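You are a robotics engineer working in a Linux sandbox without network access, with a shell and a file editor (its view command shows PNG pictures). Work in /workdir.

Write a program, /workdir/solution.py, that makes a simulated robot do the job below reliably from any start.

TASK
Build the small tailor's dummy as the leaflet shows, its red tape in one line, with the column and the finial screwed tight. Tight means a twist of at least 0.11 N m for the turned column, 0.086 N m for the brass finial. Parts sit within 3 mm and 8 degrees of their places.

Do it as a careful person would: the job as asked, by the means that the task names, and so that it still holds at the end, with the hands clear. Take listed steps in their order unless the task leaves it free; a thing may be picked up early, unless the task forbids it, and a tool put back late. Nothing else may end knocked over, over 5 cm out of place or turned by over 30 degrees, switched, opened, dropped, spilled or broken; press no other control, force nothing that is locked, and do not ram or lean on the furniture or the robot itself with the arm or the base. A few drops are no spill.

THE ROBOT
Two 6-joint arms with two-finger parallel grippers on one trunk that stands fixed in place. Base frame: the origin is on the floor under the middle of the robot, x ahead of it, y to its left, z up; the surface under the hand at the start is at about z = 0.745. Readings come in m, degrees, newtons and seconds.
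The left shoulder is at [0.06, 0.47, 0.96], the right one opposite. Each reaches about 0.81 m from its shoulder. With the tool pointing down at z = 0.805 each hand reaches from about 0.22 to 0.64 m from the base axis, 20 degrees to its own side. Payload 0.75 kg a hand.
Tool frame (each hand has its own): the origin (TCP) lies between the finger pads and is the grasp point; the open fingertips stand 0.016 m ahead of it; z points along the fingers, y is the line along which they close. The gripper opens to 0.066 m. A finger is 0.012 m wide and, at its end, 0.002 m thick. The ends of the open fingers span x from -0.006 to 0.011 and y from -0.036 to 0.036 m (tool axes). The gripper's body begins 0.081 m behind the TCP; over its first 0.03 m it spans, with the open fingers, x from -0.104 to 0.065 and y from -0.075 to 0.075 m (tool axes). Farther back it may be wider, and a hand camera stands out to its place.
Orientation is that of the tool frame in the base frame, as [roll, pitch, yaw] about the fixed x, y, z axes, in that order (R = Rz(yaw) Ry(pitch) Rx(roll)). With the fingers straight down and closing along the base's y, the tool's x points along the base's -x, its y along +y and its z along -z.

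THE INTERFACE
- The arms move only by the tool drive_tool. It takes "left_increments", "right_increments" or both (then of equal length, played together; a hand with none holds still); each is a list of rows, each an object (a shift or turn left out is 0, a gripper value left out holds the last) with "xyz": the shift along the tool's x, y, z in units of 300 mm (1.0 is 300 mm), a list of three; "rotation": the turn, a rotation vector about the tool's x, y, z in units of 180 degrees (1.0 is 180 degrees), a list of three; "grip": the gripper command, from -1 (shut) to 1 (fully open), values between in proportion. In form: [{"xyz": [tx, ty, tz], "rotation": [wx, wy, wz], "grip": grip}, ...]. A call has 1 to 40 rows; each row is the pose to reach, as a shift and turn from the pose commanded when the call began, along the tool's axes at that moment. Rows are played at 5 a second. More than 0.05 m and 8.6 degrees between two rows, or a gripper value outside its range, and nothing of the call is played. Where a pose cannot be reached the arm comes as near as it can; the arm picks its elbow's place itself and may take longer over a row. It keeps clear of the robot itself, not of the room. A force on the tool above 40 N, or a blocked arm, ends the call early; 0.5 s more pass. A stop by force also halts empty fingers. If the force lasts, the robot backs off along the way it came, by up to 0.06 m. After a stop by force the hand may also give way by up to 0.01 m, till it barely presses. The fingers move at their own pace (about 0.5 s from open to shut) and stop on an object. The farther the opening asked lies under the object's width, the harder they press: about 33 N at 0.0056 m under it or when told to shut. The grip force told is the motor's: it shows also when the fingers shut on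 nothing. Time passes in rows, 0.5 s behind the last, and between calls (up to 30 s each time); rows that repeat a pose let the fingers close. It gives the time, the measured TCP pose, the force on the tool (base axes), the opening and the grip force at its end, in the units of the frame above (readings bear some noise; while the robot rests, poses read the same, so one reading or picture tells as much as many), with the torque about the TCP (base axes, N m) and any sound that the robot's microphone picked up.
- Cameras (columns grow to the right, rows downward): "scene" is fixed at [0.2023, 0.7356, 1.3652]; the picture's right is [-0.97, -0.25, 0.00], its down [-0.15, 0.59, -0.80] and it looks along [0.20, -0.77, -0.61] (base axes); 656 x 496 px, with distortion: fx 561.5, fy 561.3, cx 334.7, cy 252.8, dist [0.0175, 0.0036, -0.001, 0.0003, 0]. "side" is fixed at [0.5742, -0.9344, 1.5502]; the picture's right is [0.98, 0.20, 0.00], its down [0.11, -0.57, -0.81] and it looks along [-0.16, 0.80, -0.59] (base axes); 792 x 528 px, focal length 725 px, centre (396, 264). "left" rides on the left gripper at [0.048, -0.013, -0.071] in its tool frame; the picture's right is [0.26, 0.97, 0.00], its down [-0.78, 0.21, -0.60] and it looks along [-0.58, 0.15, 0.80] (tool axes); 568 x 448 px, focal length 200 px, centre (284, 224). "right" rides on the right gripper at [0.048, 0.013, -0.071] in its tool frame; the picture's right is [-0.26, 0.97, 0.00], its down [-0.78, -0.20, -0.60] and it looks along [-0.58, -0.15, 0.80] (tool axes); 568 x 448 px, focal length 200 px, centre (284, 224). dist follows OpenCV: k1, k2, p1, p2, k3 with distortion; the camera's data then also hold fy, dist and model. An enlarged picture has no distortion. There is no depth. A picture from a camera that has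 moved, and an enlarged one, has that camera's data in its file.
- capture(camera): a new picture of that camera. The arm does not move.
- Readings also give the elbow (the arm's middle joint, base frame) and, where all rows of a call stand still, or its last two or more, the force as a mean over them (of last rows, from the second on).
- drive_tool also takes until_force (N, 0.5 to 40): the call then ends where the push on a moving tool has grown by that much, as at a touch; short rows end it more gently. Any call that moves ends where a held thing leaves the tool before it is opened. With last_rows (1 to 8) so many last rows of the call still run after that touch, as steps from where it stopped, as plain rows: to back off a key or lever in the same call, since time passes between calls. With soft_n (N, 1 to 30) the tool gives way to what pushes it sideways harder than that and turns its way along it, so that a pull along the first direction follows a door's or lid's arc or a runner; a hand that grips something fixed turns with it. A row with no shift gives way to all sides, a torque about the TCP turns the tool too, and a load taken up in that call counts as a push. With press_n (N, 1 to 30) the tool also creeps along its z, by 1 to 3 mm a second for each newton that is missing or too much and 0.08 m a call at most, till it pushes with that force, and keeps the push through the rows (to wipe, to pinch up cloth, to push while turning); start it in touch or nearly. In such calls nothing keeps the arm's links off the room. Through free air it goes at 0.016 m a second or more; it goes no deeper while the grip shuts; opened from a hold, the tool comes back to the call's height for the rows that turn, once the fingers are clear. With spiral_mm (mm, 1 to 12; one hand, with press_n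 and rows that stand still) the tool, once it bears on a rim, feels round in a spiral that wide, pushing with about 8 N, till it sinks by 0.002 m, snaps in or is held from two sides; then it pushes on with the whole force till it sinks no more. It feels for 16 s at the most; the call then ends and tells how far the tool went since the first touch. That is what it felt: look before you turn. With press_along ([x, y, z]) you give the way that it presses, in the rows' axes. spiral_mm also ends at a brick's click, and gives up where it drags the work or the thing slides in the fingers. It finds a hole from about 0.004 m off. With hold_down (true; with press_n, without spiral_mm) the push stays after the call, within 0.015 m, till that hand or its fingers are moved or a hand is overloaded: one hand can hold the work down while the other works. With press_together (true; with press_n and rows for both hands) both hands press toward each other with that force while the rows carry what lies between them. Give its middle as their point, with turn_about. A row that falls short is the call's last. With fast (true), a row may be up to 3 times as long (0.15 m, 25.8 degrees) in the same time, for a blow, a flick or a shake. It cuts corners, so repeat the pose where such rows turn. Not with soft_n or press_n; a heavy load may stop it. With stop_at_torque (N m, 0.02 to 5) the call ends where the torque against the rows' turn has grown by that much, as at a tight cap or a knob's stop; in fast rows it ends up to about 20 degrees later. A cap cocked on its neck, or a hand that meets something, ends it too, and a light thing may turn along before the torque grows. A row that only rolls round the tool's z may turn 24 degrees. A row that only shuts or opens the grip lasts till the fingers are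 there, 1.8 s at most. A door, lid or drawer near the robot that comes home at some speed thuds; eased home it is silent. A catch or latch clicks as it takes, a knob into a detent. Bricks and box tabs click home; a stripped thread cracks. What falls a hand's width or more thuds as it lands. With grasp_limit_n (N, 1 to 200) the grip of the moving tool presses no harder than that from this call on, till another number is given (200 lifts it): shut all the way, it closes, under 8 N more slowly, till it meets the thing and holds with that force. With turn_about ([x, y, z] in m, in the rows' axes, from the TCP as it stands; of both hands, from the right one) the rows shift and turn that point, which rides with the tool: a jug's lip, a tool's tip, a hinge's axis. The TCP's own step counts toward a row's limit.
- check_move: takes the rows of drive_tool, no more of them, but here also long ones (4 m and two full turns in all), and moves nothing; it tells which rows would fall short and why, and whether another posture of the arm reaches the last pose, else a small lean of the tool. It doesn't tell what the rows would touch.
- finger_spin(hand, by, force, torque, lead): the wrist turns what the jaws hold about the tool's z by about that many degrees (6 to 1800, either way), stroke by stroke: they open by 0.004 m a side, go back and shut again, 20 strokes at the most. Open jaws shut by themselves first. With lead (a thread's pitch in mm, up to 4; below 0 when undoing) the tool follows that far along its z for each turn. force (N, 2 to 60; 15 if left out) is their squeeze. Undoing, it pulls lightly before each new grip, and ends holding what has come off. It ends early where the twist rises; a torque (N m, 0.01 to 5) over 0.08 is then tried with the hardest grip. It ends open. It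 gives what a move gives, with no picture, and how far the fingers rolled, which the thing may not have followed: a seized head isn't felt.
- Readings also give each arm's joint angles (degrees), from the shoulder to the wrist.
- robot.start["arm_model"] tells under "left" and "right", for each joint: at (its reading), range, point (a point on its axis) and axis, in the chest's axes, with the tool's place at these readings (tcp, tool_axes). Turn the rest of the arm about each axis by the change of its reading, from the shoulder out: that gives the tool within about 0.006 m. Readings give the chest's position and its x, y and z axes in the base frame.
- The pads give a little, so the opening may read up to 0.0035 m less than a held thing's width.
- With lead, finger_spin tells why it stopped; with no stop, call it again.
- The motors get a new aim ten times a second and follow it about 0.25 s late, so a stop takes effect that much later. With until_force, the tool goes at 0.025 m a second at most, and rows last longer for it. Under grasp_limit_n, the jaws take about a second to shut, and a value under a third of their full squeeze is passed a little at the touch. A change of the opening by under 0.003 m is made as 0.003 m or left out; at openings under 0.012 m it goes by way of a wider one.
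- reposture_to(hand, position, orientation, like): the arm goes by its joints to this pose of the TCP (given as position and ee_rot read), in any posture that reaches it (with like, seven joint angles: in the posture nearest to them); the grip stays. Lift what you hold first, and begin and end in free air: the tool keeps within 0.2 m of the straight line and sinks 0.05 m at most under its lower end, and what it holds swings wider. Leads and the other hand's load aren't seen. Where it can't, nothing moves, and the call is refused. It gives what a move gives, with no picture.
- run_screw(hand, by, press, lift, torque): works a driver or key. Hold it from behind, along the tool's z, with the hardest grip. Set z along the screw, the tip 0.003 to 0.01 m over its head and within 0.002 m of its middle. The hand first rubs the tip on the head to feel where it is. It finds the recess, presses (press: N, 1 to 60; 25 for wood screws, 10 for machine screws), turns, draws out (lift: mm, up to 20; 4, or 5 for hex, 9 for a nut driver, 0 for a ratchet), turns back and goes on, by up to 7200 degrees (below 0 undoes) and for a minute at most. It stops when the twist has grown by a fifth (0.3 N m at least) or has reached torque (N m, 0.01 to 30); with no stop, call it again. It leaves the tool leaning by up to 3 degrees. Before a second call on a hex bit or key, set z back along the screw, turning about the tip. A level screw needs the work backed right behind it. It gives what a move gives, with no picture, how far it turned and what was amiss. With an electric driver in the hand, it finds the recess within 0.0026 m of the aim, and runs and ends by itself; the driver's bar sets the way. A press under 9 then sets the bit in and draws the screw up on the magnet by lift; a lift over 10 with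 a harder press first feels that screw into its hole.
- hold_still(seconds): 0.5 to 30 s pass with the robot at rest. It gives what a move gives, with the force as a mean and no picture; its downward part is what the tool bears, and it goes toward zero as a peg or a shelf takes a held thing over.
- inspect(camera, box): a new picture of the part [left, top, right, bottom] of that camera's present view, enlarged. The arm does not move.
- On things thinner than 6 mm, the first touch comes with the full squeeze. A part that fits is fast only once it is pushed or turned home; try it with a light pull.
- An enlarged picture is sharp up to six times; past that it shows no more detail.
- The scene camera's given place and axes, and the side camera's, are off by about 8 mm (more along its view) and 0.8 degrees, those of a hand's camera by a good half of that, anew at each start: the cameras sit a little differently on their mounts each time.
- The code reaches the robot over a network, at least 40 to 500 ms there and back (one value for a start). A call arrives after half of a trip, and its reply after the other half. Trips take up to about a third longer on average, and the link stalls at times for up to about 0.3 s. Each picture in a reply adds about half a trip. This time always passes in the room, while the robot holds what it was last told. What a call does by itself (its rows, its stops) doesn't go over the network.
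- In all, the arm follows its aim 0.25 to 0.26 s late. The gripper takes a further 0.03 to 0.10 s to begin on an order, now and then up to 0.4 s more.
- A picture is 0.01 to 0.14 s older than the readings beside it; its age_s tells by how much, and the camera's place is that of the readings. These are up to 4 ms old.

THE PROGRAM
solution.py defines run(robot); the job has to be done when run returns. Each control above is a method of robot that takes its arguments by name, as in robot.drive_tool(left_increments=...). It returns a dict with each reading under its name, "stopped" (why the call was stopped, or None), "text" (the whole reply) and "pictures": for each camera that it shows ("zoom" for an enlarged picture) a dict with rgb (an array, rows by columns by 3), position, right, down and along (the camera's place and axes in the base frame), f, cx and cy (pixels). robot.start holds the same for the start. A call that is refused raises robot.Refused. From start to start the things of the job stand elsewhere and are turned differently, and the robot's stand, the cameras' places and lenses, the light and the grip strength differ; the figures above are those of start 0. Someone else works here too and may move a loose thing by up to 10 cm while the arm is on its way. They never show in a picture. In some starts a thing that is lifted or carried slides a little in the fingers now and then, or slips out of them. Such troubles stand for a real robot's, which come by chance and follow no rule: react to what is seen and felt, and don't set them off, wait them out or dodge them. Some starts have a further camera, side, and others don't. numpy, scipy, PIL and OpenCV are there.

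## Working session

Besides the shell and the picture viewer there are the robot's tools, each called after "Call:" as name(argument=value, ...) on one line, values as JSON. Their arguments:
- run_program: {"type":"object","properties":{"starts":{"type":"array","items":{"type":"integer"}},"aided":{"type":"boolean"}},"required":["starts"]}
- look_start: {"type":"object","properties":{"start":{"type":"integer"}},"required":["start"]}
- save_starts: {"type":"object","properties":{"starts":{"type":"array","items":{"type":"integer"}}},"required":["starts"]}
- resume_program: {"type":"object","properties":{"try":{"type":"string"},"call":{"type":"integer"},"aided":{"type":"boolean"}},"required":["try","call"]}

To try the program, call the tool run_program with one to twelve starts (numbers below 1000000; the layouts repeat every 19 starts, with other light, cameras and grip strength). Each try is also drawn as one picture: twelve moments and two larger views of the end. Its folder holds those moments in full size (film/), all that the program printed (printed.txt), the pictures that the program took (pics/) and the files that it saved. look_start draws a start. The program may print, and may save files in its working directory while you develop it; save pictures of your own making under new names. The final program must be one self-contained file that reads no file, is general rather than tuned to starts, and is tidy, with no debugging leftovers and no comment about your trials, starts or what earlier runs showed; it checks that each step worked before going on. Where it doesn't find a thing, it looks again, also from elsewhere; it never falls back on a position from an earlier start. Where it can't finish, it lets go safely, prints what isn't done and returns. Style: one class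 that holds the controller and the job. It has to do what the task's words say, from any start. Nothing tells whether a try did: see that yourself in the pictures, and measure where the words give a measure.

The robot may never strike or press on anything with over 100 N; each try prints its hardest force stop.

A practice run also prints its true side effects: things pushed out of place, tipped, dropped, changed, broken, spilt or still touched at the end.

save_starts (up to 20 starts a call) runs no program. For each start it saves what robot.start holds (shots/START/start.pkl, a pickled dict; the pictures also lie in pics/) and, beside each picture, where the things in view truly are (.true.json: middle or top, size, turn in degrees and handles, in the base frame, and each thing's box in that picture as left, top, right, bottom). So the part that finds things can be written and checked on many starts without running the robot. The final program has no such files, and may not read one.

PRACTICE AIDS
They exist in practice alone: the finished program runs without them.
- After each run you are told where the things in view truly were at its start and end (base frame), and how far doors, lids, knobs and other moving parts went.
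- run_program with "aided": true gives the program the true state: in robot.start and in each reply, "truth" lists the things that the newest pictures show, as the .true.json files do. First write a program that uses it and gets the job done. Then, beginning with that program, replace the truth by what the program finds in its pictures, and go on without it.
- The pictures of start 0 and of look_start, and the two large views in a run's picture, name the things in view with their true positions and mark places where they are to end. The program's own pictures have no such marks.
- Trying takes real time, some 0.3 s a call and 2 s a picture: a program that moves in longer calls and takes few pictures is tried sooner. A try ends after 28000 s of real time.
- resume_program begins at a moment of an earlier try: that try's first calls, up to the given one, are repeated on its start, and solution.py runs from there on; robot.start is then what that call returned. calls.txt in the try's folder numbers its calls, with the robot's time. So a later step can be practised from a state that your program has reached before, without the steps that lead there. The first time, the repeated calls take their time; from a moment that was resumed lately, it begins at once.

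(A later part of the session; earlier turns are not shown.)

```bash
cd /workdir; cat src/d_motion.py src/e_travel.py src/e_tsearch.py
```

```text
    # ---- moving

    def joints_for(self, hand, tool):
        """The joint readings at which the tool truly has this pose."""
        errors = self.state[self.slot[hand + ' arm']]
        flex = from_vector(self.state[self.slot[hand]])
        return solve_arm(hand, shift(*-errors[6:]) @ tool @ inverse(flex)) - errors[:6]

    def true_arm(self, hand, joints, gap):
        errors = self.state[self.slot[hand + ' arm']]
        tool, centres, radii = arm_spheres(hand, joints + errors[:6], gap)
        return shift(*errors[6:]) @ tool, centres + errors[6:], radii

    def lag(self, hand, joints, direction):
        back, forth = self.extra_lag[hand]
        return (joint_lag(hand, joints, direction)
                + (back * (1 - direction) + forth * (1 + direction)) / 2)

    def reposture(self, hand, joints):
        """Goes to a posture close by, by the joints; that also makes the command known again."""
        joints = joints - self.lag(hand, joints, 0)
        command = forward(hand, joints)
        angles = Rotation.from_matrix(command[:3, :3]).as_euler('xyz', degrees=True)
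        try:
            self.call('reposture_to', hand=hand, position=command[:3, 3].tolist(),
                      orientation=angles.tolist(), like=np.insert(joints / DEG, 2, 0).tolist())
            self.command[hand] = command
        except Trouble:
            if self.command[hand] is None:
                raise

    def play(self, hand, commands, **options):
        """Drives through commanded poses; gives the reason if that was stopped."""
        commands = list(commands)
        while commands:
            rows = []
            for command in commands[:40]:
                way = between(self.command[hand], command) / np.repeat([0.3, math.pi], 3)
                if np.linalg.norm(way[:3]) > 1 or np.linalg.norm(way[3:]) > 0.9:
                    break
                rows.append({'xyz': way[:3].tolist(), 'rotation': way[3:].tolist()})
            reply = self.call('drive_tool', **{hand + '_increments': rows}, **options)
            stopped = reply['stopped'] or ('out of reach' in reply['text'] and 'out of reach')
            self.command[hand], commands = commands[len(rows) - 1], commands[len(rows):]
            if stopped:
                self.command[hand] = forward(hand, self.joints[hand] - self.lag(hand, self.joints[hand], 0))
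                return stopped
        return None

    def follow(self, hand, path, speed, **options):
        """Moves along joint values, smoothly and with sag and friction allowed for."""
        start = self.joints[hand]
        path = np.array([start, *path])
        path = np.concatenate([np.linspace(a, b, 8, endpoint=False) for a, b in zip(path, path[1:])]
                              + [path[-1:]])
        tools = [forward(hand, joints) for joints in path]
        ways = np.array([between(a, b) for a, b in zip(tools, tools[1:])])
        times = np.cumsum([0, *np.maximum(np.linalg.norm(ways[:, :3], axis=1) / speed,
                                          np.linalg.norm(ways[:, 3:], axis=1) / min(5 * speed, 0.55))])
        count = math.ceil(times[-1] * 5) + 2
        pace = np.minimum(np.minimum(np.arange(count), np.arange(count)[::-1]) + 1, 3)
        moments = np.cumsum(pace) / pace.sum() * times[-1]
        commands, anchor, direction = [], start.copy(), np.zeros(6)
        for joints in np.column_stack([np.interp(moments, times, column) for column in path.T]):
            moving = abs(joints - anchor) > 0.04 * DEG
            direction[moving], anchor[moving] = np.sign(joints - anchor)[moving], joints[moving]
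            commands.append(forward(hand, joints - self.lag(hand, joints, direction)))
        stopped = self.play(hand, commands, **options)
        return stopped, direction

    def move_joints(self, hand, path, speed):
        """Follows a path through free air and learns from where the joints come to rest."""
        stopped, direction = self.follow(hand, path, speed)
        if stopped:
            raise Trouble(f'the {hand} arm was stopped: {stopped}')
        miss = np.clip(self.joints[hand] - path[-1], -DEG, DEG)
        for j in np.nonzero(direction)[0]:
            self.extra_lag[hand][int(direction[j] > 0), j] += 0.6 * miss[j]

    def straight_path(self, hand, tool):
        start = self.pose(hand)
        way = between(start, tool)
        count = math.ceil(np.linalg.norm(way[:3]) / 0.015 + np.linalg.norm(way[3:]) / 0.1 + 0.01)
        return [self.joints_for(hand, start @ from_vector(way * (i + 1) / count)) for i in range(count)]

    def move(self, hand, tool, speed=0.06):
        self.move_joints(hand, self.straight_path(hand, tool), speed)

    def creep(self, hand, tool, speed=0.012):
        """Moves toward a pose that something may keep the tool from reaching."""
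        stopped, _ = self.follow(hand, self.straight_path(hand, tool), speed)
        if stopped:
            raise Trouble(f'the {hand} arm was stopped: {stopped}')

    def settle(self, hand, tool, tolerance=0.7 * MM):
        """Brings the tool to a pose that is close by, as exactly as the joints allow."""
        for _ in range(6):
            if np.linalg.norm((self.pose(hand) - tool)[:3, 3] * [1, 1, 0.7]) < tolerance:
                return
            self.move(hand, tool, 0.03)

    def grip(self, hand, gap, force=200):
        rows = [{'grip': float(np.clip(2 * gap / FULL_GAP - 1, -1, 1))}] * 3
        self.call('drive_tool', **{hand + '_increments': rows}, grasp_limit_n=force)

    # ---- keeping clear

    def carrier(self, name):
        """The hand that a part moves with, if any."""
        root = self.chain(name)[-1]
        return root if root in SIDE else None

    def surroundings(self, hand, ignore=(), extra=()):
        """What a hand has to keep clear of, and the points of what it carries."""
        clouds, load = [self.leaflet, *extra], [np.zeros((0, 3))]
        for name in self.parts():
            points = apply(self.pose(name), self.cloud[name])
            if name in ignore:
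                continue
            if self.carrier(name) == hand:
                load.append(apply(inverse(self.pose(hand)), points[::4]))
            else:
                clouds.append(points)
        other = OTHER[hand]
        return SimpleNamespace(tree=cKDTree(np.vstack(clouds)), load=np.vstack(load),
                               other=self.true_arm(other, self.joints[other], self.gap(other))[1:])

    def clearance(self, hand, joints, gap, around, other_arm=True):
        """The least distance of an arm and its load from the things around."""
        tool, centres, radii = self.true_arm(hand, joints, gap)
        body = radii > 0.02
        least = (centres[body, 2] - radii[body]).min() - TABLE_Z
        least = min(least, (robot_distance(hand, centres) - radii)[:-ARM_BALLS].min())
        centres = np.vstack([centres, apply(tool, around.load)])
        radii = np.append(radii, np.zeros(len(around.load)))
        least = min(least, (around.tree.query(centres, distance_upper_bound=0.1)[0] - radii).min())
        if other_arm:
            apart = np.linalg.norm(centres[:, None] - around.other[0], axis=2)
            least = min(least, (apart - radii[:, None] - around.other[1]).min() - 0.015)
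        return least

    def raised(self, hand, joints, height, radius):
        """The posture lifted to a height, and drawn in to a radius or as far as reach demands."""
        tool = forward(hand, joints)
        tool[2, 3] = max(tool[2, 3], height)
        outward = unit(np.append(tool[:2, 3] - SHOULDER[hand][:2], 0))
        tool[:3, 3] -= outward * max(outward @ (tool[:3, 3] - SHOULDER[hand]) - radius, 0)
        for _ in range(30):
            joints = solve_arm(hand, tool)
            if in_range(joints):
                return joints
            tool[:3, 3] -= outward * 0.01
        return None

    def route(self, hand, goal):
        """The lowest clear path to a posture, or None."""
        around, gap, start = self.surroundings(hand), self.gap(hand), self.joints[hand]
        ends = [self.clearance(hand, joints, gap, around) for joints in (start, goal)]
        floor = min(forward(hand, joints)[2, 3] for joints in (start, goal)) - 5 * MM

        def clear(a, b):
            for joints in np.linspace(a, b, int(abs(b - a)[:5].max() / 0.04 + abs(b - a)[5] / 0.2) + 2):
                need = min(0.02, *(end - 2 * MM + 0.03 * abs(joints - posture).max()
                                   for end, posture in zip(ends, (start, goal))))
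                if self.clearance(hand, joints, gap, around) < need or forward(hand, joints)[2, 3] < floor:
                    return False
            return True

        for radius, height in itertools.product((1, 0.36, 0.26), np.arange(0.8, 1.2, 0.03)):
            path = [self.raised(hand, joints, height, radius) for joints in (start, goal)] + [goal]
            if all(joints is not None for joints in path) and all(map(clear, [start, *path], path)):
                return path
        return None

    def travel(self, hand, goal):
        """Goes to a posture by a clear path."""
        if not in_range(goal):
            raise Trouble(f'the {hand} arm cannot reach where it should')
        start = self.joints[hand].copy()
        if abs(start[4]) < WRIST_BEND / 2:
            start[3:] = goal[3], math.copysign(WRIST_BEND, goal[4]), start[5] + start[3] - goal[3]
        self.reposture(hand, start)
        path = self.route(hand, goal)
        if path is None:
            raise Trouble(f'no clear way for the {hand} arm')
        self.move_joints(hand, path, 0.14)

    def go(self, hand, tool):
        self.travel(hand, self.joints_for(hand, tool))

    def park(self, hand):
        goal = solve_arm(hand, frame(DOWN, SHOULDER[hand] + [0.27, 0.02 * SIDE[hand], 0.02]))
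        if abs(goal - self.joints[hand]).max() > 0.1:
            self.travel(hand, goal)

    def watch(self, hand, points, distance=0.22, slope=36 * DEG, way=None):
        """Points a hand's camera at some points, if possible along a heading; tells if it could."""
        points, around = np.array(points), self.surroundings(hand)
        target = points.mean(0)
        turns = np.linspace(-1.6, 1.6, 9) if way is None else np.linspace(-0.8, 0.8, 5)
        way = heading(target - SHOULDER[hand]) if way is None else way
        options = itertools.product(turns, (0, 0.25, 0.5), (0, 0.25, -0.2, -0.4), (0.15, 0.55, 0.9))
        for turn, farther, steeper, aside in sorted(options, key=lambda o: np.abs(o) @ [1, 1.5, 2, 0.6]):
            sight = rot_z(way + turn) @ rot_y(slope + steeper)
            eye = target - sight[:, 0] * distance * (1 + farther)
            axes = sight @ rot_y(-math.pi / 2) @ DOWN @ rot_x(0.14 * SIDE[hand]) @ rot_y(aside)
            tool = frame(axes, eye - axes @ self.offset[hand + ' camera'][:3, 3])
            joints = self.joints_for(hand, tool)
            if (in_range(joints) and apply(tool, [0, 0, -WRIST_TO_TCP])[0] > 0
                    and not behind_balls(points, eye, *around.other).any()
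                    and self.clearance(hand, joints, FULL_GAP, around) > 0.03
                    and self.route(hand, joints) is not None):
                self.travel(hand, joints)
                self.grip(hand, FULL_GAP)
                return True
        return False

    # ---- finding the parts

    def missing(self):
        return [name for name in SHAPES if name not in self.parent]

    def loose_parts(self):
        return [name for name in self.parts() if name not in self.built and not self.carrier(name)]

    def find(self, view, name, lying):
        """Searches a whole picture for a part on the table; a close look has to confirm it."""
        places = TABLE
        for other in self.parts():
            if self.parent[other] is None:
                centre = apply(self.pose(other), middle(other))
                apart = np.linalg.norm(places[:, :2] - centre[:2], axis=1)
                places = places[apart > SHAPES[other].rings[:, 2].max() + 5 * MM]
        for pose in sightings(view, self.pose(view.eye), name, lying, places, self.hider(view.eye)):
            self.attach(name, None, pose, on_table(pose, 25, 8))
            if SHAPES[name].taped:
                self.tape[name] = np.zeros(72 if SHAPES[name].tenon is None else 2)
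            close = self.close_up(view.camera, apply(pose, self.cloud[name]), 8 * MM)
            if close is not None and self.measure(close, name, 6 * MM, share=0.65):
                self.look(name, [camera for camera in self.fixed_cameras if camera != view.camera])
                return
            self.forget(name)

    def search(self, cameras, fallen=False):
        """Looks for the missing parts; only the column lies, unless parts may have fallen."""
        for camera in cameras:
            view = self.view(camera) if self.missing() else None
            for unusual in {False, fallen}:
                for name in sorted(self.missing(), key=extent, reverse=True):
                    lying = (name == 'column') != unusual
                    if name in LYING_HOLDS or not lying:
                        self.find(view, name, lying)

    def survey(self):
        """Gauges the hands and their cameras, and finds the parts and the leaflet."""
        stands = np.array([frame(rot_z(turn), (x, y, TABLE_Z)) for x, y, turn in itertools.product(
            np.arange(0.5, 0.72, 0.005), np.arange(-0.1, 0.45, 0.01), np.arange(-0.3, 0.31, 0.04))])
        votes = np.zeros(len(stands))
        for hand in SIDE:
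            self.reposture(hand, self.joints[hand])
            for gap in (0.02, FULL_GAP):
                self.grip(hand, gap)
                self.look_at_fingers(hand)
        self.search(self.fixed_cameras)
        for hand, x, y in SURVEY:
            self.park(OTHER[hand])
            self.watch(hand, [(x, y, TABLE_Z)], 0.32, 60 * DEG)
            nearest = sorted(self.parts(), key=lambda name: math.dist(self.pose(name)[:2, 3], (x, y)))
            for name in nearest[:4]:
                self.look(name, [hand])
            self.search([hand, *self.fixed_cameras])
            for camera in (hand, 'scene'):
                view = self.view(camera)
                votes += leaflet_votes(view, self.pose(view.eye), stands)
        self.leaflet = apply(stands[np.argmax(votes)], BOARD)

    def keep_track(self):
        """Checks that the loose parts are where they were, and finds those that are not."""
        view = self.view('scene')
        camera = self.pose(view.eye)
        for name in self.loose_parts():
            points = apply(inverse(camera) @ self.pose(name), self.cloud[name][::5])
            in_sight = in_picture(view, project(view.lens, points)) & ~self.hider(view.eye, name)(points)
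            if (in_sight.mean() > 0.9 and likeness(view, camera, name, self.pose(name), TABLE[:1] * 0) < 0.2
                    and not self.look(name, self.fixed_cameras)):
                self.forget(name)
        self.search([*self.fixed_cameras, *SIDE], fallen=True)

    def hunt(self, name):
        """Goes round the table with the hands' cameras until a part is found."""
        for (distance, slope), (hand, x, y) in itertools.product([(0.32, 60), (0.26, 42)], SURVEY):
            if name in self.parts():
                return
            self.park(OTHER[hand])
            self.watch(hand, [(x, y, TABLE_Z)], distance, slope * DEG)
            self.search([hand, *self.fixed_cameras], fallen=True)
        if name in self.missing():
            raise Trouble(f'the {name} is nowhere to be seen')

    def look_for_tape(self, name):
        """Looks at a part from more sides until it is clear where its tape is."""
        start = heading(self.pose(name)[:, 1])
        turns = (0, 2.1, -2.1, 1, -1, math.pi) if SHAPES[name].tenon is None else (0, math.pi)
        for turn, hand in itertools.product(turns, SIDE):
            if self.tape_known(name):
                return
            self.park(OTHER[hand])
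            if self.watch(hand, [apply(self.pose(name), middle(name))], 0.2, way=start + turn):
                self.look(name, [hand, *self.fixed_cameras])
```

```bash
cd /workdir; cat src/f_plan.py src/g_handle.py
```

```text
    # ---- planning

    def ease(self, hand, tool, gap, around):
        """How well a hand can go straight in to a pose: None if not at all, else up to 1."""
        postures = []
        for pose in (tool, tool @ shift(z=-BACK_OFF), shift(z=LIFT) @ tool):
            postures.append(self.joints_for(hand, pose))
            if not in_range(postures[-1]):
                return None
        postures = np.array(postures)
        room = min(self.clearance(hand, joints, gap, around, other_arm=False) for joints in postures)
        slack = np.minimum(postures - JOINT_RANGE[0], JOINT_RANGE[1] - postures).min()
        bend = abs(postures[:, 4]).min() - WRIST_BEND
        if room < 3 * MM or min(slack, bend) < 0.03 or np.ptp(postures, axis=0).max() > 0.6:
            return None
        return min(room / 0.02, slack / 0.25, bend / 0.2, 1) - 0.08 * abs(postures[0, [3, 5]]).sum()

    def good_grasps(self, name, around, hands=SIDE, tilts=TILTS):
        """The grasps of a part that these hands can make, the best first."""
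        pose, good = self.pose(name), []
        for hand in hands:
            for grasp in grasps(name, pose, tilts):
                ease = self.ease(hand, pose @ grasp.tool, grasp.opening, around)
                if ease is not None:
                    crosswise = grasp.width > (HOLDS[name][2] if upright(pose) else 20) * MM + MM
                    grasp.hand, grasp.rating = hand, ease - abs(grasp.tilt) / 50 - 0.3 * crosswise
                    good.append(grasp)
        return sorted(good, key=lambda grasp: -grasp.rating)

    def seat(self, name):
        """Where a part belongs; the dummy faces the robot, one shoulder toward the helping arm."""
        if name == 'foot':
            return frame(position=[*self.site, TABLE_Z])
        base, height = SEATS[name]
        below = self.pose(base) if base in self.built else self.seat(base)
        yaw = heading(below[:, 0] if SHAPES[base].taped else SHOULDER[HELPER] - below[:3, 3])
        return frame(rot_z(yaw), apply(below, [0, 0, height * MM]))

    def in_its_turn(self, name):
        """The surroundings as they will be when a part's turn has come."""
        before = ORDER[:ORDER.index(name)]
        dummy = [apply(self.seat(part), self.cloud[part]) for part in before]
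        return self.surroundings(BUILDER, ignore=[*before, name], extra=dummy)

    def set_downs(self, hand, name, tool, place, standing=True):
        """Poses for a held part at a place, with the hand coming from its own side."""
        pose = np.eye(4)
        if not standing:
            pose = shift(*-apply(self.pose(name), middle(name))[:2], -TABLE_Z) @ self.pose(name)
        axes = (pose @ tool)[:3, :3]
        if axes[2, 2] > -0.45:
            return []
        pointing = -pose[:3, 2] if not standing else axes[:, 2] if axes[2, 2] > -0.98 else -axes[:, 0]
        outward = heading(place - SHOULDER[hand]) - heading(pointing)
        return [frame(rot_z(outward + turn), place) @ pose
                for turn in (0, 0.45, -0.45, 0.9, -0.9, 1.5, -1.5, 2.2, -2.2)]

    def plan_fit(self, name):
        """A grasp with which a hand can take a part to its seat, and its turn there; or None."""
        if not upright(self.pose(name)) or not self.tape_known(name):
            return None
        around, seat, plans = self.in_its_turn(name), self.seat(name), []
        choice = ([BUILDER], [0]) if name in THREADS else (SIDE, TILTS[:-2])
        for grasp in self.good_grasps(name, around, *choice):
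            if plans and grasp.rating < max(plan[0] for plan in plans) - 1:
                break
            poses = [seat] if SHAPES[name].taped else self.set_downs(grasp.hand, name, grasp.tool, seat[:3, 3])
            for pose in poses:
                ease = self.ease(grasp.hand, pose @ grasp.tool, grasp.opening, around)
                if ease is not None:
                    plans.append((grasp.rating + ease, grasp, inverse(seat) @ pose))
        return max(plans, key=lambda plan: plan[0])[1:] if plans else None

    def is_handy(self, name, pose, around):
        """Whether the building hand can take a part from straight above."""
        return any((self.ease(BUILDER, pose @ grasp.tool, grasp.opening, around) or 0) > 0.1
                   for grasp in grasps(name, pose, [0]))

    def lane_distance(self, points, site):
        """How far points are from the foot on its way to a site."""
        start = self.pose('foot')[:2, 3]
        lane = np.linspace(start, site, 30)
        return cKDTree(lane).query(points[:, :2])[0] - SHAPES['foot'].radius

    def in_the_lane(self, site):
        return [name for name in self.loose_parts() if name != 'foot' and self.lane_distance(
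            apply(self.pose(name), self.cloud[name][::3]), site).min() < 0.012]

    def free_spots(self, name, radius):
        """Places on the table with room for a part, the roomiest and handiest first."""
        spots = np.mgrid[0.25:0.53:0.02, -0.3:0.61:0.02, TABLE_Z:1].reshape(3, -1).T
        around = self.surroundings(BUILDER, ignore=[name]).tree.data
        room = cKDTree(around[around[:, 2] < TABLE_Z + 0.11, :2]).query(spots[:, :2])[0]
        room = np.minimum(room, self.lane_distance(spots, self.site)) - radius
        reach = np.linalg.norm((spots - SHOULDER[BUILDER])[:, :2], axis=1)
        cost = (np.maximum(abs(reach - 0.41) - 0.09, 0) + 2 * np.maximum(0.04 - room, 0)
                + 0.15 * np.linalg.norm(spots - self.pose(name)[:3, 3], axis=1))
        return [spots[i] for i in np.argsort(cost) if room[i] > 0.016 and reach[i] > 0.27]

    def plan_relay(self, name):
        """A grasp and a place that make a part handy, or else bring it nearer or turn it; or None."""
        pose, options = self.pose(name), {}
        around, later = self.surroundings(BUILDER, ignore=[name]), self.in_its_turn(name)
        for grasp in self.good_grasps(name, around):
            options.setdefault((grasp.hand, *np.round(grasp.tool[2, [0, 2]], 1)), grasp)
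        reach = math.dist(pose[:2, 3], SHOULDER[BUILDER][:2]) if upright(pose) else math.inf
        for aim in ('handy', 'nearer', 'elsewhere'):
            standing = aim != 'elsewhere' or upright(pose)
            for spot in self.free_spots(name, SHAPES[name].radius if standing else extent(name)):
                if aim == 'handy' and not self.is_handy(name, shift(*spot), later):
                    continue
                if aim == 'nearer' and math.dist(spot[:2], SHOULDER[BUILDER][:2]) > reach - 0.05:
                    continue
                for grasp in options.values():
                    for place in self.set_downs(grasp.hand, name, grasp.tool, spot, standing):
                        if ((self.ease(grasp.hand, place @ grasp.tool, grasp.opening, around) or 0) > 0.1
                                and (aim != 'handy' or self.is_handy(name, place, later))):
                            return grasp, place
        return None

    @staticmethod
    def suits(site, margin):
        """Whether the builder reaches over a dummy at this site, and the helper up to it."""
        return (site[0] > 0.25 + margin and math.dist(site, SHOULDER[BUILDER][:2]) < 0.47 - margin
                and math.dist(site, SHOULDER[HELPER][:2]) < 0.765 - margin)

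    def choose_site(self):
        here = self.pose('foot')[:2, 3]
        if self.suits(here, 0):
            return here
        sites = [site for site in np.mgrid[0.2:0.5:0.01, 0:0.3:0.01].reshape(2, -1).T if self.suits(site, 0.02)]
        return min(sites, key=lambda site: math.dist(site, here) + 0.15 * len(self.in_the_lane(site)))

    def plan_slide(self):
        """A grasp of the foot's stud and how far it can slide the foot toward its site; or None."""
        pose, around = self.pose('foot'), self.surroundings(BUILDER, ignore=['foot'])
        for share, grasp in itertools.product((1, 0.6, 0.3), self.good_grasps('foot', around)):
            way = (self.site - pose[:2, 3]) * share
            tools = [shift(*way * part) @ pose @ grasp.tool for part in np.linspace(0, 1, 5)]
            postures = [self.joints_for(grasp.hand, tool) for tool in tools]
            if np.ptp(postures, axis=0).max() < 1.2 and all(
                    self.ease(grasp.hand, tool, grasp.opening, around) is not None for tool in tools):
                return grasp, way
        return None

    # ---- handling parts

    def tool_for(self, name, pose):
        """The tool pose that gives a held part this pose."""
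        return pose @ inverse(self.pose(name)) @ self.pose(self.parent[name])

    def confirm(self, name, cameras):
        """Measures a resting part; one that is no longer there has to be found anew."""
        for slack in (1, 5):
            self.loosen(name, on_table(self.pose(name), slack, slack))
            if self.look(name, cameras):
                return
        self.forget(name)
        raise Trouble(f'the {name} is not where it was')

    def check_hold(self, hand, name, cameras):
        """Measures a held part, which may have slid in the fingers."""
        for slack, witnesses in ((1, 2), (3, 1), (6, 1)):
            self.loosen(name, spread(slack, 2 * slack))
            if self.gap(hand) > 2 * MM and len(self.look(name, cameras)) >= witnesses:
                return
        raise Trouble(f'the {name} has slipped')

    def take_hold(self, name, grasp):
        hand = grasp.hand
        self.park(OTHER[hand])
        self.grip(hand, grasp.opening)
        self.go(hand, self.pose(name) @ grasp.tool @ shift(z=-BACK_OFF))
        self.confirm(name, [hand, *self.fixed_cameras])
        self.move(hand, self.pose(name) @ grasp.tool @ shift(z=-0.02))
        self.confirm(name, [hand, *self.fixed_cameras])
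        self.settle(hand, self.pose(name) @ grasp.tool, MM)
        self.grip(hand, 0)
        if not -5 * MM < self.gap(hand) - grasp.width < 3 * MM:
            raise Trouble(f'the fingers did not close on the {name} as they should')
        self.hand_over(name, hand, spread(0.7, 1.5))

    def pick(self, name, grasp):
        self.take_hold(name, grasp)
        self.move(grasp.hand, shift(z=LIFT) @ self.pose(grasp.hand), 0.04)
        self.check_hold(grasp.hand, name, [grasp.hand, *self.fixed_cameras])

    def let_go(self, hand):
        """Opens the fingers and draws them back."""
        self.grip(hand, self.gap(hand) + 0.018)
        self.move(hand, self.pose(hand) @ shift(z=-BACK_OFF))

    def put(self, hand, name, place):
        self.go(hand, self.tool_for(name, shift(z=LIFT) @ place))
        self.check_hold(hand, name, [hand, *self.fixed_cameras])
        self.move(hand, self.tool_for(name, shift(z=0.006) @ place))
        self.creep(hand, self.tool_for(name, shift(z=-0.001) @ place))
        self.attach(name, None, place, on_table(place, 1.5, 2))
        self.let_go(hand)
        self.confirm(name, [hand, *self.fixed_cameras])

    def relay(self, name):
        """Moves a part to a better place on the table; tells if there was a way."""
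        plan = self.plan_relay(name)
        if plan is not None:
            grasp, place = plan
            self.pick(name, grasp)
            self.put(grasp.hand, name, place)
        return plan is not None

    def prepare(self, name):
        """Gets a part to where it can be fitted from; gives the plan for that, or None."""
        for _ in range(5):
            self.hunt(name)
            self.look_for_tape(name)
            plan = self.plan_fit(name)
            if plan is not None or not self.relay(name):
                return plan
            self.keep_track()
        return None

    def place_foot(self):
        """Slides the foot, which is too heavy to lift, to where both arms can work on the dummy."""
        self.hunt('foot')
        self.site = self.choose_site()
        for _ in range(12):
            if self.suits(self.pose('foot')[:2, 3], 0):
                self.built = ['foot']
                return
            obstacles = self.in_the_lane(self.site)
            if obstacles:
                if not any(map(self.relay, obstacles)):
                    break
            else:
                plan = self.plan_slide()
                if plan is None:
                    break
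                self.slide_foot(*plan)
            self.keep_track()
            self.hunt('foot')
        raise Trouble('the foot cannot be brought within reach of both arms')

    def slide_foot(self, grasp, way):
        hand = grasp.hand
        self.take_hold('foot', grasp)
        self.creep(hand, shift(*way + 0.005 * unit(way), 0.003) @ self.pose(hand), 0.04)
        self.creep(hand, self.pose(hand))
        pose = frame(position=[*self.pose('foot')[:2, 3], TABLE_Z])
        self.attach('foot', None, pose, on_table(pose, 3, 1))
        self.let_go(hand)
        self.confirm('foot', [hand, *self.fixed_cameras])
```

```bash
cd /workdir; cat src/h_build.py; echo -------; cat dev/harness.py dev/dry.py dev/fake.py dev/dbg.py dev/exp2.py last.sh dev/ed.py
```

```text
    # ---- building

    def headroom(self, name):
        """How far above its seat a part clears the dummy's top."""
        return max(self.pose(part)[2, 3] + SHAPES[part].height for part in self.built) - self.seat(name)[2, 3]

    def misfit(self, name):
        """How far a part is beside and above its seat, how it leans and how its tape is turned."""
        pose = inverse(self.seat(name)) @ self.pose(name)
        return SimpleNamespace(aside=math.hypot(*pose[:2, 3]), above=pose[2, 3], lean=lean(pose),
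                               turn=abs(heading(pose[:, 0])) * (SHAPES[name].taped and name != 'hip'))

    def is_seated(self, name):
        misfit = self.misfit(name)
        return max(misfit.aside, misfit.above) < 2 * MM and max(misfit.lean, misfit.turn) < 5 * DEG

    def mount(self, name, above, deviations):
        """Lets a part's frame ride on the dummy's axis, at a height above its seat."""
        base, height = SEATS[name]
        yaw = heading((inverse(self.pose(base)) @ self.pose(name))[:, 0])
        self.attach(name, base, frame(rot_z(yaw), (0, 0, height * MM + above)), deviations)

    def look_at_top(self, name, cameras):
        """Measures the parts that a part is to sit on, which the work may have moved a little."""
        self.loosen('foot', on_table(self.pose('foot'), 0.7, 0))
        if 'hip' in self.built:
            self.loosen('hip', spread(0.1, (0.3, 0.3, 2)))
        tops = sorted({SEATS[name][0], self.built[-1]})
        for slack in (0, 4):
            self.loosen('foot', on_table(self.pose('foot'), slack, 0))
            if [camera for part in tops for camera in self.look(part, cameras)]:
                return
        raise Trouble(f'the {self.built[-1]} is not where it was')

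    def insert(self, hand, name, turn):
        """Lowers a held part onto its seat, or onto the start of its thread."""
        others = [OTHER[hand], *self.fixed_cameras]
        clear, rest = self.headroom(name), THREADS[name].lead_in if name in THREADS else 0

        def over_seat(height, x=0, y=0, yaw=0):
            return self.tool_for(name, self.seat(name) @ frame(rot_z(yaw * DEG), (x * MM, y * MM, height)) @ turn)

        self.go(hand, over_seat(clear + 0.02))
        self.watch(OTHER[hand], [self.seat(name)[:3, 3], apply(self.pose(name), middle(name))])
        for nudge in NUDGES:
            self.look_at_top(name, [hand, *others])
            self.check_hold(hand, name, [hand, *others])
            self.move(hand, over_seat(clear + 0.004, *nudge), 0.03)
            self.check_hold(hand, name, [hand, *others])
            self.settle(hand, over_seat(clear + 0.003, *nudge), 0.5 * MM)
            if clear - rest > 0.006:
                self.creep(hand, over_seat(clear - 0.006, *nudge))
            if clear - rest <= 0.006 or self.misfit(name).above < clear - 0.003:
                self.creep(hand, over_seat(rest - 0.003, *nudge))
                self.loosen(name, spread(0.7, 1.5))
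                self.look(name, others)
                misfit = self.misfit(name)
                if misfit.above < rest + 1.5 * MM and misfit.aside < 1.5 * MM + (not rest) * 2 * MM:
                    return
            self.creep(hand, shift(z=clear + 0.008 - self.misfit(name).above) @ self.pose(hand), 0.03)
        raise Trouble(f'the {name} does not go on')

    def roll(self, hand, angle, sink):
        """Turns the tool clockwise about its own axis and lets it sink meanwhile."""
        count = math.ceil(abs(angle) / (8 * DEG))
        stopped = self.play(hand, [self.command[hand] @ frame(rot_z(angle * part), (0, 0, sink * part))
                                   for part in np.linspace(0, 1, count + 1)[1:]])
        if stopped:
            raise Trouble(f'the {hand} wrist was stopped: {stopped}')

    def twist(self, hand, readings):
        """The torque against a clockwise turn of the tool, as a mean of fresh readings."""
        torques = [self.reply[hand + '_ft_torque']]
        torques += [self.call('hold_still', seconds=0.5)[hand + '_ft_torque'] for _ in range(readings - 1)]
        return -np.mean(torques, 0) @ self.offset[hand][:3, 2]

    def regrip(self, name):
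        """Opens, winds the wrist back and takes the screwed part again."""
        self.grip(BUILDER, HOLDS[name][2] * MM + 0.016)
        for _ in range(2):
            tools = [self.pose(name) @ grasp.tool for grasp in grasps(name, self.pose(name), [0])]
            tool = min(tools, key=lambda tool: abs(self.joints_for(BUILDER, tool)[5] - 145 * DEG))
            if abs(self.joints_for(BUILDER, tool)[5] - self.joints[BUILDER][5]) > 1:
                self.move_joints(BUILDER, [self.joints_for(BUILDER, tool)], 0.11)
                self.loosen(name, spread(0.7, 0.2))
                self.look(name, [BUILDER, *self.fixed_cameras])
        self.settle(BUILDER, tool, 0.6 * MM)
        self.grip(BUILDER, 0)
        if abs(self.gap(BUILDER) - HOLDS[name][2] * MM) > 3 * MM:
            self.forget(name)
            raise Trouble(f'the {name} has come off its thread')

    def steady(self):
        """Takes hold of the shoulder block, as the body would else turn with the finial."""
        def tool(short):
            pose = self.pose('shoulder')
            way = pose[:3, 0] * np.sign(pose[:3, 0] @ (pose[:3, 3] - SHOULDER[HELPER]))
            axes = rot_z(heading(way)) @ rot_y(-math.pi / 2) @ DOWN
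            return frame(axes, apply(pose, [0, 0, 0.018])) @ shift(z=-0.005 - short)

        self.grip(HELPER, FULL_GAP)
        self.go(HELPER, tool(0.1))
        self.loosen('hip', spread(0.1, (0.3, 0.3, 3)))
        for short in (0.06, 0):
            for name in ('shoulder', 'chest'):
                self.look(name, [HELPER, *self.fixed_cameras])
            self.move(HELPER, tool(short), 0.04)
        self.settle(HELPER, tool(0))
        self.grip(HELPER, 0, force=15)
        if not 0.034 < self.gap(HELPER) < 0.056:
            raise Trouble('the helping hand has no hold of the body')
        self.loosen('hip', spread(0.2, (0.7, 0.7, 2)))

    def screw(self, name):
        """Turns a part down, stroke by stroke, until the twist is well over what counts as tight."""
        thread, idle, turned = THREADS[name], [0.05], 0
        for stroke in range(14):
            step = 16 * DEG
            while self.joints[BUILDER][5] > -145 * DEG:
                self.roll(BUILDER, step, thread.pitch * step / (2 * math.pi))
                turned, twist = turned + step, self.twist(BUILDER, 1)
                rise = twist - np.median(idle)
                idle.append(twist)
                if rise > 0.04:
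                    rise = self.twist(BUILDER, 4) - np.median(idle)
                if rise > 1.3 * thread.tight + 0.015:
                    return
                step = (4 if rise > 0.04 else 16) * DEG
            height = max(thread.lead_in - thread.pitch * turned / (2 * math.pi), 0)
            self.mount(name, height, spread((0.2, 0.2, 0.5), 0.3))
            if name == 'finial' and stroke == 0:
                self.steady()
            self.regrip(name)
        raise Trouble(f'the {name} does not get tight')

    def add(self, name):
        """Fits the next part and checks that it sits right."""
        plan = self.prepare(name)
        if plan is None:
            raise Trouble(f'no hand can fit the {name} from where it is')
        grasp, turn = plan
        hand = grasp.hand
        self.pick(name, grasp)
        self.insert(hand, name, turn)
        if name in THREADS:
            self.screw(name)
        if name == 'finial':
            self.roll(hand, -3.5 * DEG, 0)
        self.mount(name, 0, spread(1, 1))
        self.let_go(hand)
        if name == 'finial':
            self.grip(HELPER, FULL_GAP)
            self.move(HELPER, self.pose(HELPER) @ shift(z=-0.1))
        cameras = [*SIDE, *self.fixed_cameras]
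        self.look_at_top(name, cameras)
        for slack in (1, 4, 8):
            self.loosen(name, spread(slack, 1.5 * slack))
            if self.look(name, cameras):
                break
        else:
            self.forget(name)
            raise Trouble(f'the {name} did not stay on')
        if not self.is_seated(name):
            raise Trouble(f'the {name} does not sit right')
        self.mount(name, 0, spread((0.35, 0.35, 0.2), (0.2, 0.2, 1)))
        self.built.append(name)

    def build(self):
        self.keep_track()
        if not self.built:
            self.place_foot()
        if len(self.built) == 1:
            for name in ORDER[1:]:
                self.prepare(name)
        for name in ORDER[len(self.built):]:
            self.keep_track()
            self.add(name)

    def recover(self):
        """Sets down what the hands still hold and takes them out of the way."""
        for hand in SIDE:
            for name in [name for name in self.parts() if self.parent[name] == hand]:
                self.forget(name)
            self.let_go(hand)
            self.park(hand)

    def run(self):
        self.survey()
        for _ in range(8):
            try:
                self.build()
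                break
            except Trouble as trouble:
                print(f'Trouble: {trouble}.')
                self.recover()
        for hand in SIDE:
            self.park(hand)
        left = ORDER[len(self.built):]
        print('Not fitted: ' + ', '.join(left) + '.' if left else 'The dummy is built.')


def run(robot):
    DummyBuilder(robot).run()
-------
"""Dev helpers: truth comparison, picture overlays."""
import pickle, time, traceback, os
from main import *
import main
np.set_printoptions(precision=2,suppress=True,linewidth=170)
NAMES={'dummy foot':'foot','brass collar':'collar','hip block':'hip','waist block':'waist','chest block':'chest','shoulder block':'shoulder','neck block':'neck','neck disc':'disc','turned column':'column','brass finial':'finial'}
AXIS={'hip':-1.0,'waist':-0.5,'chest':2.6,'shoulder':2.0}
def truepose(t):
    n=NAMES[t['name']]
    R=rot_z(t['yaw']*DEG)
    if n=='column' and t['tilt']>45: R=R@rot_y(t['tilt']*DEG)
    return frame(R,np.array(t['centre'])-R[:,2]*SHAPES[n].height/2+R[:,1]*AXIS.get(n,0)*MM)
class Spy:
    def __init__(s,robot):
        s.r=robot; s.start=robot.start; s.Refused=robot.Refused; s.truth={}; s.n=0; s.take(robot.start); s.texts=[]
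    def take(s,r):
        for t in r.get('truth') or []:
            if t['name'] in NAMES: s.truth[NAMES[t['name']]]=t
    def __getattr__(s,n):
        f=getattr(s.r,n)
        def g(**k):
            r=f(**k); s.n+=1; s.take(r); s.texts.append((s.n,n,{a:(b if 'increments' not in a else len(b)) for a,b in k.items()},r.get('text'))); return r
        return g
def mm(v): return np.round(np.r_[v[:3]/MM,v[3:]/DEG],1)
class Dev(DummyBuilder):
    verbose=True; keep=True
    def __init__(s,robot):
        s.shots=0
        super().__init__(Spy(robot))
    def seed(s,name):
        s.attach(name,None,truepose(s.robot.truth[name]),spread((1,1,.1),(.2,.2,3)) if name!='column' or s.robot.truth[name]['tilt']<45 else spread((.3,1,1),(3,1,1)))
    def err(s,name):
        t=s.robot.truth.get(name)
        if t is None: return None
        P=s.pose(name); c=apply(P,middle(name)-[0,AXIS.get(name,0)*MM,0])
        return np.round(np.r_[(c-t['centre'])/MM,wrap(heading(P[:,0])-t['yaw']*DEG)/DEG if SHAPES[name].taped else wrap(heading(P[:,2])-t['yaw']*DEG)/DEG if t['tilt']>45 else 0,lean(P)/DEG-t['tilt']],1)
    def tr(s,name):
        t=s.robot.truth[name]; return '%s %s yaw %s tilt %s'%(name,t['centre'],t['yaw'],t['tilt'])
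    def fit(s,view,name):
        f=super().fit(view,name); s.shots+=1
        if s.verbose: print('   fit %d %s %s'%(s.shots,view.camera,name),None if f is None else 'n %d share %.2f sur %.1f'%(f.count,f.share,f.surprise))
        if s.keep:
            im=np.clip(view.image,0,255).astype(np.uint8).copy()
            if f is not None:
                for u,g in zip(f.pixels,f.good): cv2.circle(im,(int(round(u[0])),int(round(u[1]))),1,(0,255,255) if g else (255,0,255),-1)
            os.makedirs('o',exist_ok=True); cv2.imwrite('o/%03d_%s_%s.jpg'%(s.shots,view.camera,name),im[...,::-1])
        return f
    def say(s,*a): print('[%d t%.0f]'%(s.robot.n,s.reply['t']),*a)
    def finish(s):
        open('texts.txt','w').write('\n'.join('%s %s %s\n%s'%t for t in s.robot.texts))
def launch(cls,robot):
    b=cls(robot)
    try: b.job()
    except Exception as e: print('EXC',repr(e),' < '.join('%s:%d'%(f.name,f.lineno) for f in traceback.extract_tb(e.__traceback__)[::-1][:7]))
    finally: b.finish()
import sys; sys.path[:0]=['/workdir/dev','/workdir']
from fake import *
class D(Dev):
    verbose=False
    def look(s,name,cameras,**k): return list(cameras)*2
    def keep_track(s): pass
    def survey(s):
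        for n in SHAPES: s.seed(n)
        t=s.robot.r.things.get('leaflet',dict(yaw=-90,centre=[.74,.08]))
        s.leaflet=apply(frame(rot_z((t['yaw']+90)*DEG),[*t['centre'][:2],TABLE_Z])@shift(x=-.0965),BOARD)
        if s.robot.truth['column']['tilt']>45: s.attach('column',None,frame(s.pose('column')[:3,:3],s.pose('column')[:3,3]),spread(1,1))
        s.log=[]
        for h in SIDE: s.reposture(h,s.joints[h])
        for h,x,y in SURVEY:
            s.park(OTHER[h])
            if not s.watch(h,[(x,y,TABLE_Z)],.32,60*DEG): s.log.append('NOWATCH%s'%((h,x,y),))
    def watch(s,h,p,*a,**k):
        r=super().watch(h,p,*a,**k)
        if not r: s.log.append('NOWATCH')
        return r
    def take_hold(s,n,g): s.w=g.width; s.log.append('%s:%s%d'%(n[:3],g.hand[0],g.tilt)); super().take_hold(n,g)
    def put(s,h,n,P): s.log[-1]+='>(%d,%d)'%tuple(P[:2,3]*100); super().put(h,n,P)
    def slide_foot(s,g,w): super().slide_foot(g,w); s.log[-1]+='>(%d,%d)'%tuple(s.pose('foot')[:2,3]*100)
    def grip(s,h,gap,force=200): super().grip(h,gap or (.042 if force==15 else s.w))
    def screw(s,n): s.k=0; super().screw(n)
    def twist(s,h,r): s.k+=1; return .05 if s.k<30 else .3
    def recover(s): raise
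    def is_seated(s,n): return True
    def misfit(s,n):
        m=super().misfit(n); m.aside=0; return m
for n in map(int,sys.argv[1:]):
    t=time.time(); b=D(Fake(n))
    try: b.run()
    except Exception as e: print('EXC',repr(e),' < '.join('%s:%d'%(f.name,f.lineno) for f in traceback.extract_tb(e.__traceback__)[::-1][:5]))
    print(n,'%.0fs sim %.0f'%(time.time()-t,b.reply['t']),' '.join(b.log),flush=True)
"""Kinematic stand-in for the robot: no pictures, no contact."""
from harness import *
import json,glob,copy
def layout(s):
    th={}
    for f in glob.glob(f'/workdir/shots/{s}/pics/*.true.json'):
        for t in json.load(open(f))['things']: th[t['name']]=t
    return th
class Fake:
    class Refused(Exception): pass
    def __init__(s,n,things=None):
        s.start=pickle.load(open(f'/workdir/shots/{n}/start.pkl','rb')); s.things=things or layout(n); s.start['truth']=list(s.things.values())
        s.q={h:np.radians(np.array(s.start[h+'_joint angles'])[[0,1,3,4,5,6]]) for h in SIDE}; s.cmd={h:forward(h,s.q[h]) for h in SIDE}; s.gap={h:.066 for h in SIDE}; s.t=0; s.dir={h:np.zeros(6) for h in SIDE}
    def reply(s):
        r={'stopped':None,'text':'','t':s.t}
        for h in SIDE:
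            M=forward(h,s.q[h]); r[h+'_position']=M[:3,3].tolist(); r[h+'_ee_rot']=Rotation.from_matrix(M[:3,:3]).as_euler('xyz',degrees=True).tolist()
            r[h+'_finger_gap']=s.gap[h]; r[h+'_ft_force']=[0,0,0]; r[h+'_mean force']=[0,0,0]; r[h+'_ft_torque']=[0,0,0]; r[h+'_grip_force']=0
        return r
    def goto(s,h,M):
        c=solve_arm(h,M); lo=c+joint_lag(h,c,1); hi=c+joint_lag(h,c,-1); s.q[h]=np.clip(s.q[h],lo,hi)
    def drive_tool(s,**k):
        for h in SIDE:
            rows=k.get(h+'_increments')
            if rows is None: continue
            assert 1<=len(rows)<=40
            C=prev=s.cmd[h]
            for row in rows:
                M=C@from_vector(np.r_[np.array(row.get('xyz',[0,0,0]))*.3,np.array(row.get('rotation',[0,0,0]))*np.pi]); w=between(prev,M); prev=M
                if np.linalg.norm(w[:3])>.05 or (np.linalg.norm(w[3:])>8.6*DEG and (np.linalg.norm(w[3:5])>1e-3 or abs(w[5])>24*DEG)): raise s.Refused('row too long %s'%mm(w))
                s.goto(h,M); s.t+=.2
                if 'grip' in row: s.gap[h]=.033*(row['grip']+1)
            s.cmd[h]=prev
        s.t+=.5; return s.reply()
    def reposture_to(s,hand,position,orientation,like=None):
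        s.cmd[hand]=frame(Rotation.from_euler('xyz',orientation,degrees=True).as_matrix(),position); s.goto(hand,s.cmd[hand]); s.t+=1; return s.reply()
    def hold_still(s,seconds): s.t+=seconds; return s.reply()
    def capture(s,camera): return s.reply()
class Blind:
    def look(s,name,cameras,**k): return list(cameras)
    def look_at_fingers(s,h): return True
    def snap(s,*a): pass
    def finish(s): pass
import sys; sys.argv=sys.argv[:1]; sys.path.insert(0,'/workdir/dev')
from dry import *
def why(b,hand,tool,gap,around):
    ps=np.array([b.joints_for(hand,p) for p in (tool,tool@shift(z=-BACK_OFF),shift(z=LIFT)@tool)])
    return np.round(ps[0]/DEG).astype(int),[int(in_range(p)) for p in ps],[round(b.clearance(hand,p,gap,around,False)/MM) for p in ps],round(np.ptp(ps,axis=0).max(),2)
def show(n,name,hands=('left',),tilts=TILTS):
    b=D(Fake(n))
    try: b.run()
    except Exception as e: pass
    P=b.pose(name); print(n,name,P[:3,3],round(heading(P[:,2 if not upright(P) else 0])/DEG),{k:tuple(np.round(b.pose(k)[:2,3]*100).astype(int).tolist()) for k in b.parts()})
    around=b.surroundings('left',ignore=[name])
    for h in hands:
        for g in grasps(name,P,tilts):
            w=why(b,h,P@g.tool,g.opening,around)
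            if sum(w[1])>=1: print('  ',h,g.tilt,*w)
    return b
from exp import *
class E2(Dev):
    verbose=False
    force=E.force; watch=E.watch; snap=E.snap
    def home(s,h): s.park(h)
    def go(s,h,M): s.travel(h,s.joints_for(h,M))
    def reseed(s):
        for n in SHAPES:
            t=s.robot.truth.get(n)
            if t is not None: s.attach(n,None,truepose(t),spread((1,1,.1 if t['centre'][2]<.78 else 1),(.3,.3,3)))
    def begin(s):
        for c in s.fixed_cameras: s.robot.capture(camera=c)
        s.reseed()
        for h in SIDE:
            s.reposture(h,s.joints[h]); s.park(h)
            s.grip(h,0.02); s.look_at_fingers(h)
            s.grip(h,0.066); s.look_at_fingers(h)
        for c in s.fixed_cameras: s.robot.capture(camera=c)
        s.reseed()
        for n in s.parts()[::2]: s.look(n,s.fixed_cameras)
        for h in SIDE:
            for az,r,z,tilt,roll in [(0.5,0.42,0.97,0.3,1.2),(0.3,0.36,0.95,0,-1.2)]:
                M=at(h,az+0.4*(h=='right'),r,z,tilt,roll); s.go(h,M)
                for n in sorted(s.parts(),key=lambda n:np.linalg.norm(s.pose(n)[:2,3]-M[:2,3]))[:3]: s.look(n,[h])
            s.home(h)
    def take(s,n):
        assert s.bring(n)
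        s.park('right')
        s.pick('left',n,s.good_grasps('left',n,s.pose(n),s.surroundings('left',ignore=[n]),[0])[0])
    def seat(s,n):
        b=ORDER[ORDER.index(n)-1]; B=s.pose(b)@shift(z=SEAT[n])
        if n in('waist','chest','shoulder','neck'): return B
        return frame(rot_z(s.yaw),B[:3,3])
    def over(s,n,yaw=None):
        h='left'; b=ORDER[ORDER.index(n)-1]
        s.yaw=heading(s.pose(n)[:,0])+heading(s.pose('foot')[:3,3]-SHOULDER[h])-heading(-s.pose(h)[:,0]) if yaw is None else yaw
        s.rise={'column':7.6,'collar':25,'hip':15,'disc':16,'finial':6.5}.get(n,10)*MM
        s.go(h,s.tool_for(n,shift(z=s.rise+0.02)@s.seat(n)))
        s.watch('right',s.seat(n)[:3,3],0.25,0.45 if s.seat(n)[2,3]<0.9 else 0.25)
        s.loosen(n,spread(1,2)); s.loosen(b,spread(.5,.5))
        for m in(n,b): s.say(m,s.look(m,['left','right']+s.fixed_cameras),s.err(m))
        s.settle(h,s.tool_for(n,shift(z=s.rise+0.003)@s.seat(n))); s.look(n,['right']+s.fixed_cameras)
    def down(s,n,zs,off=(0,0),yaw=0):
        h='left'; b=ORDER[ORDER.index(n)-1]
        for i,dz in enumerate(zs):
            G=s.tool_for(n,shift(off[0]*MM,off[1]*MM,dz*MM)@s.seat(n)@frame(rot_z(yaw*DEG)))
            if i==0: s.settle(h,G,0.5*MM)
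            else: s.follow(h,s.straight_path(h,G),0.01)
            s.say(dz,mm(between(s.seat(n),s.pose(n))),s.tr(n),s.robot.truth[b]['tilt'],s.reply['left_ft_force'],[k for k in s.reply if not k.startswith(('left','right','chest')) and k not in('t','text','stopped','truth','pictures')])
    def release(s,n):
        h='left'; s.grip(h,s.gap(h)+0.015); s.attach(n,None,s.seat(n),spread(1,1.5))
        s.move(h,shift(z=0.05)@s.pose(h)); s.say('released',s.look(n,['left','right']+s.fixed_cameras),s.err(n),s.tr(n),mm(between(s.seat(n),s.pose(n))))
    def roll(s,h,angle,step,dz=0,**o):
        q=s.joints[h]; k=math.ceil(abs(angle)/step)
        C=s.command[h]; rows=[]
        for i in range(1,k+1): rows.append(C@frame(rot_z(angle*i/k*DEG),[0,0,dz*i/k]))
        return s.play(h,rows,**o)

def resumed(robot):
    """a start dict with pictures, for resume_program"""
    st=dict(robot.hold_still(seconds=0.5)); st['pictures']={}
    for c in('scene','side','left','right'):
        try: st['pictures'][c]=robot.capture(camera=c)['pictures'][c]
        except robot.Refused: pass
    robot.start=st; return robot
#!/bin/sh
cut -c1-${2:-260} $(ls -d /workdir/runs/* | tail -1)/printed.txt | head -${1:-20}
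def sub(path, old, new, count=1):
    s=open(path).read()
    assert old in s, (path, old)
    open(path,'w').write(s.replace(old,new,count))
def cut(path, start, end, new):
    s=open(path).read()
    i=s.index(start); j=s.index(end,i) if end else len(s)
    open(path,'w').write(s[:i]+new+s[j:])
import glob
A,B,C,D,E,S,F,G,H=sorted(glob.glob('/workdir/src/[a-z]_*.py'))
```

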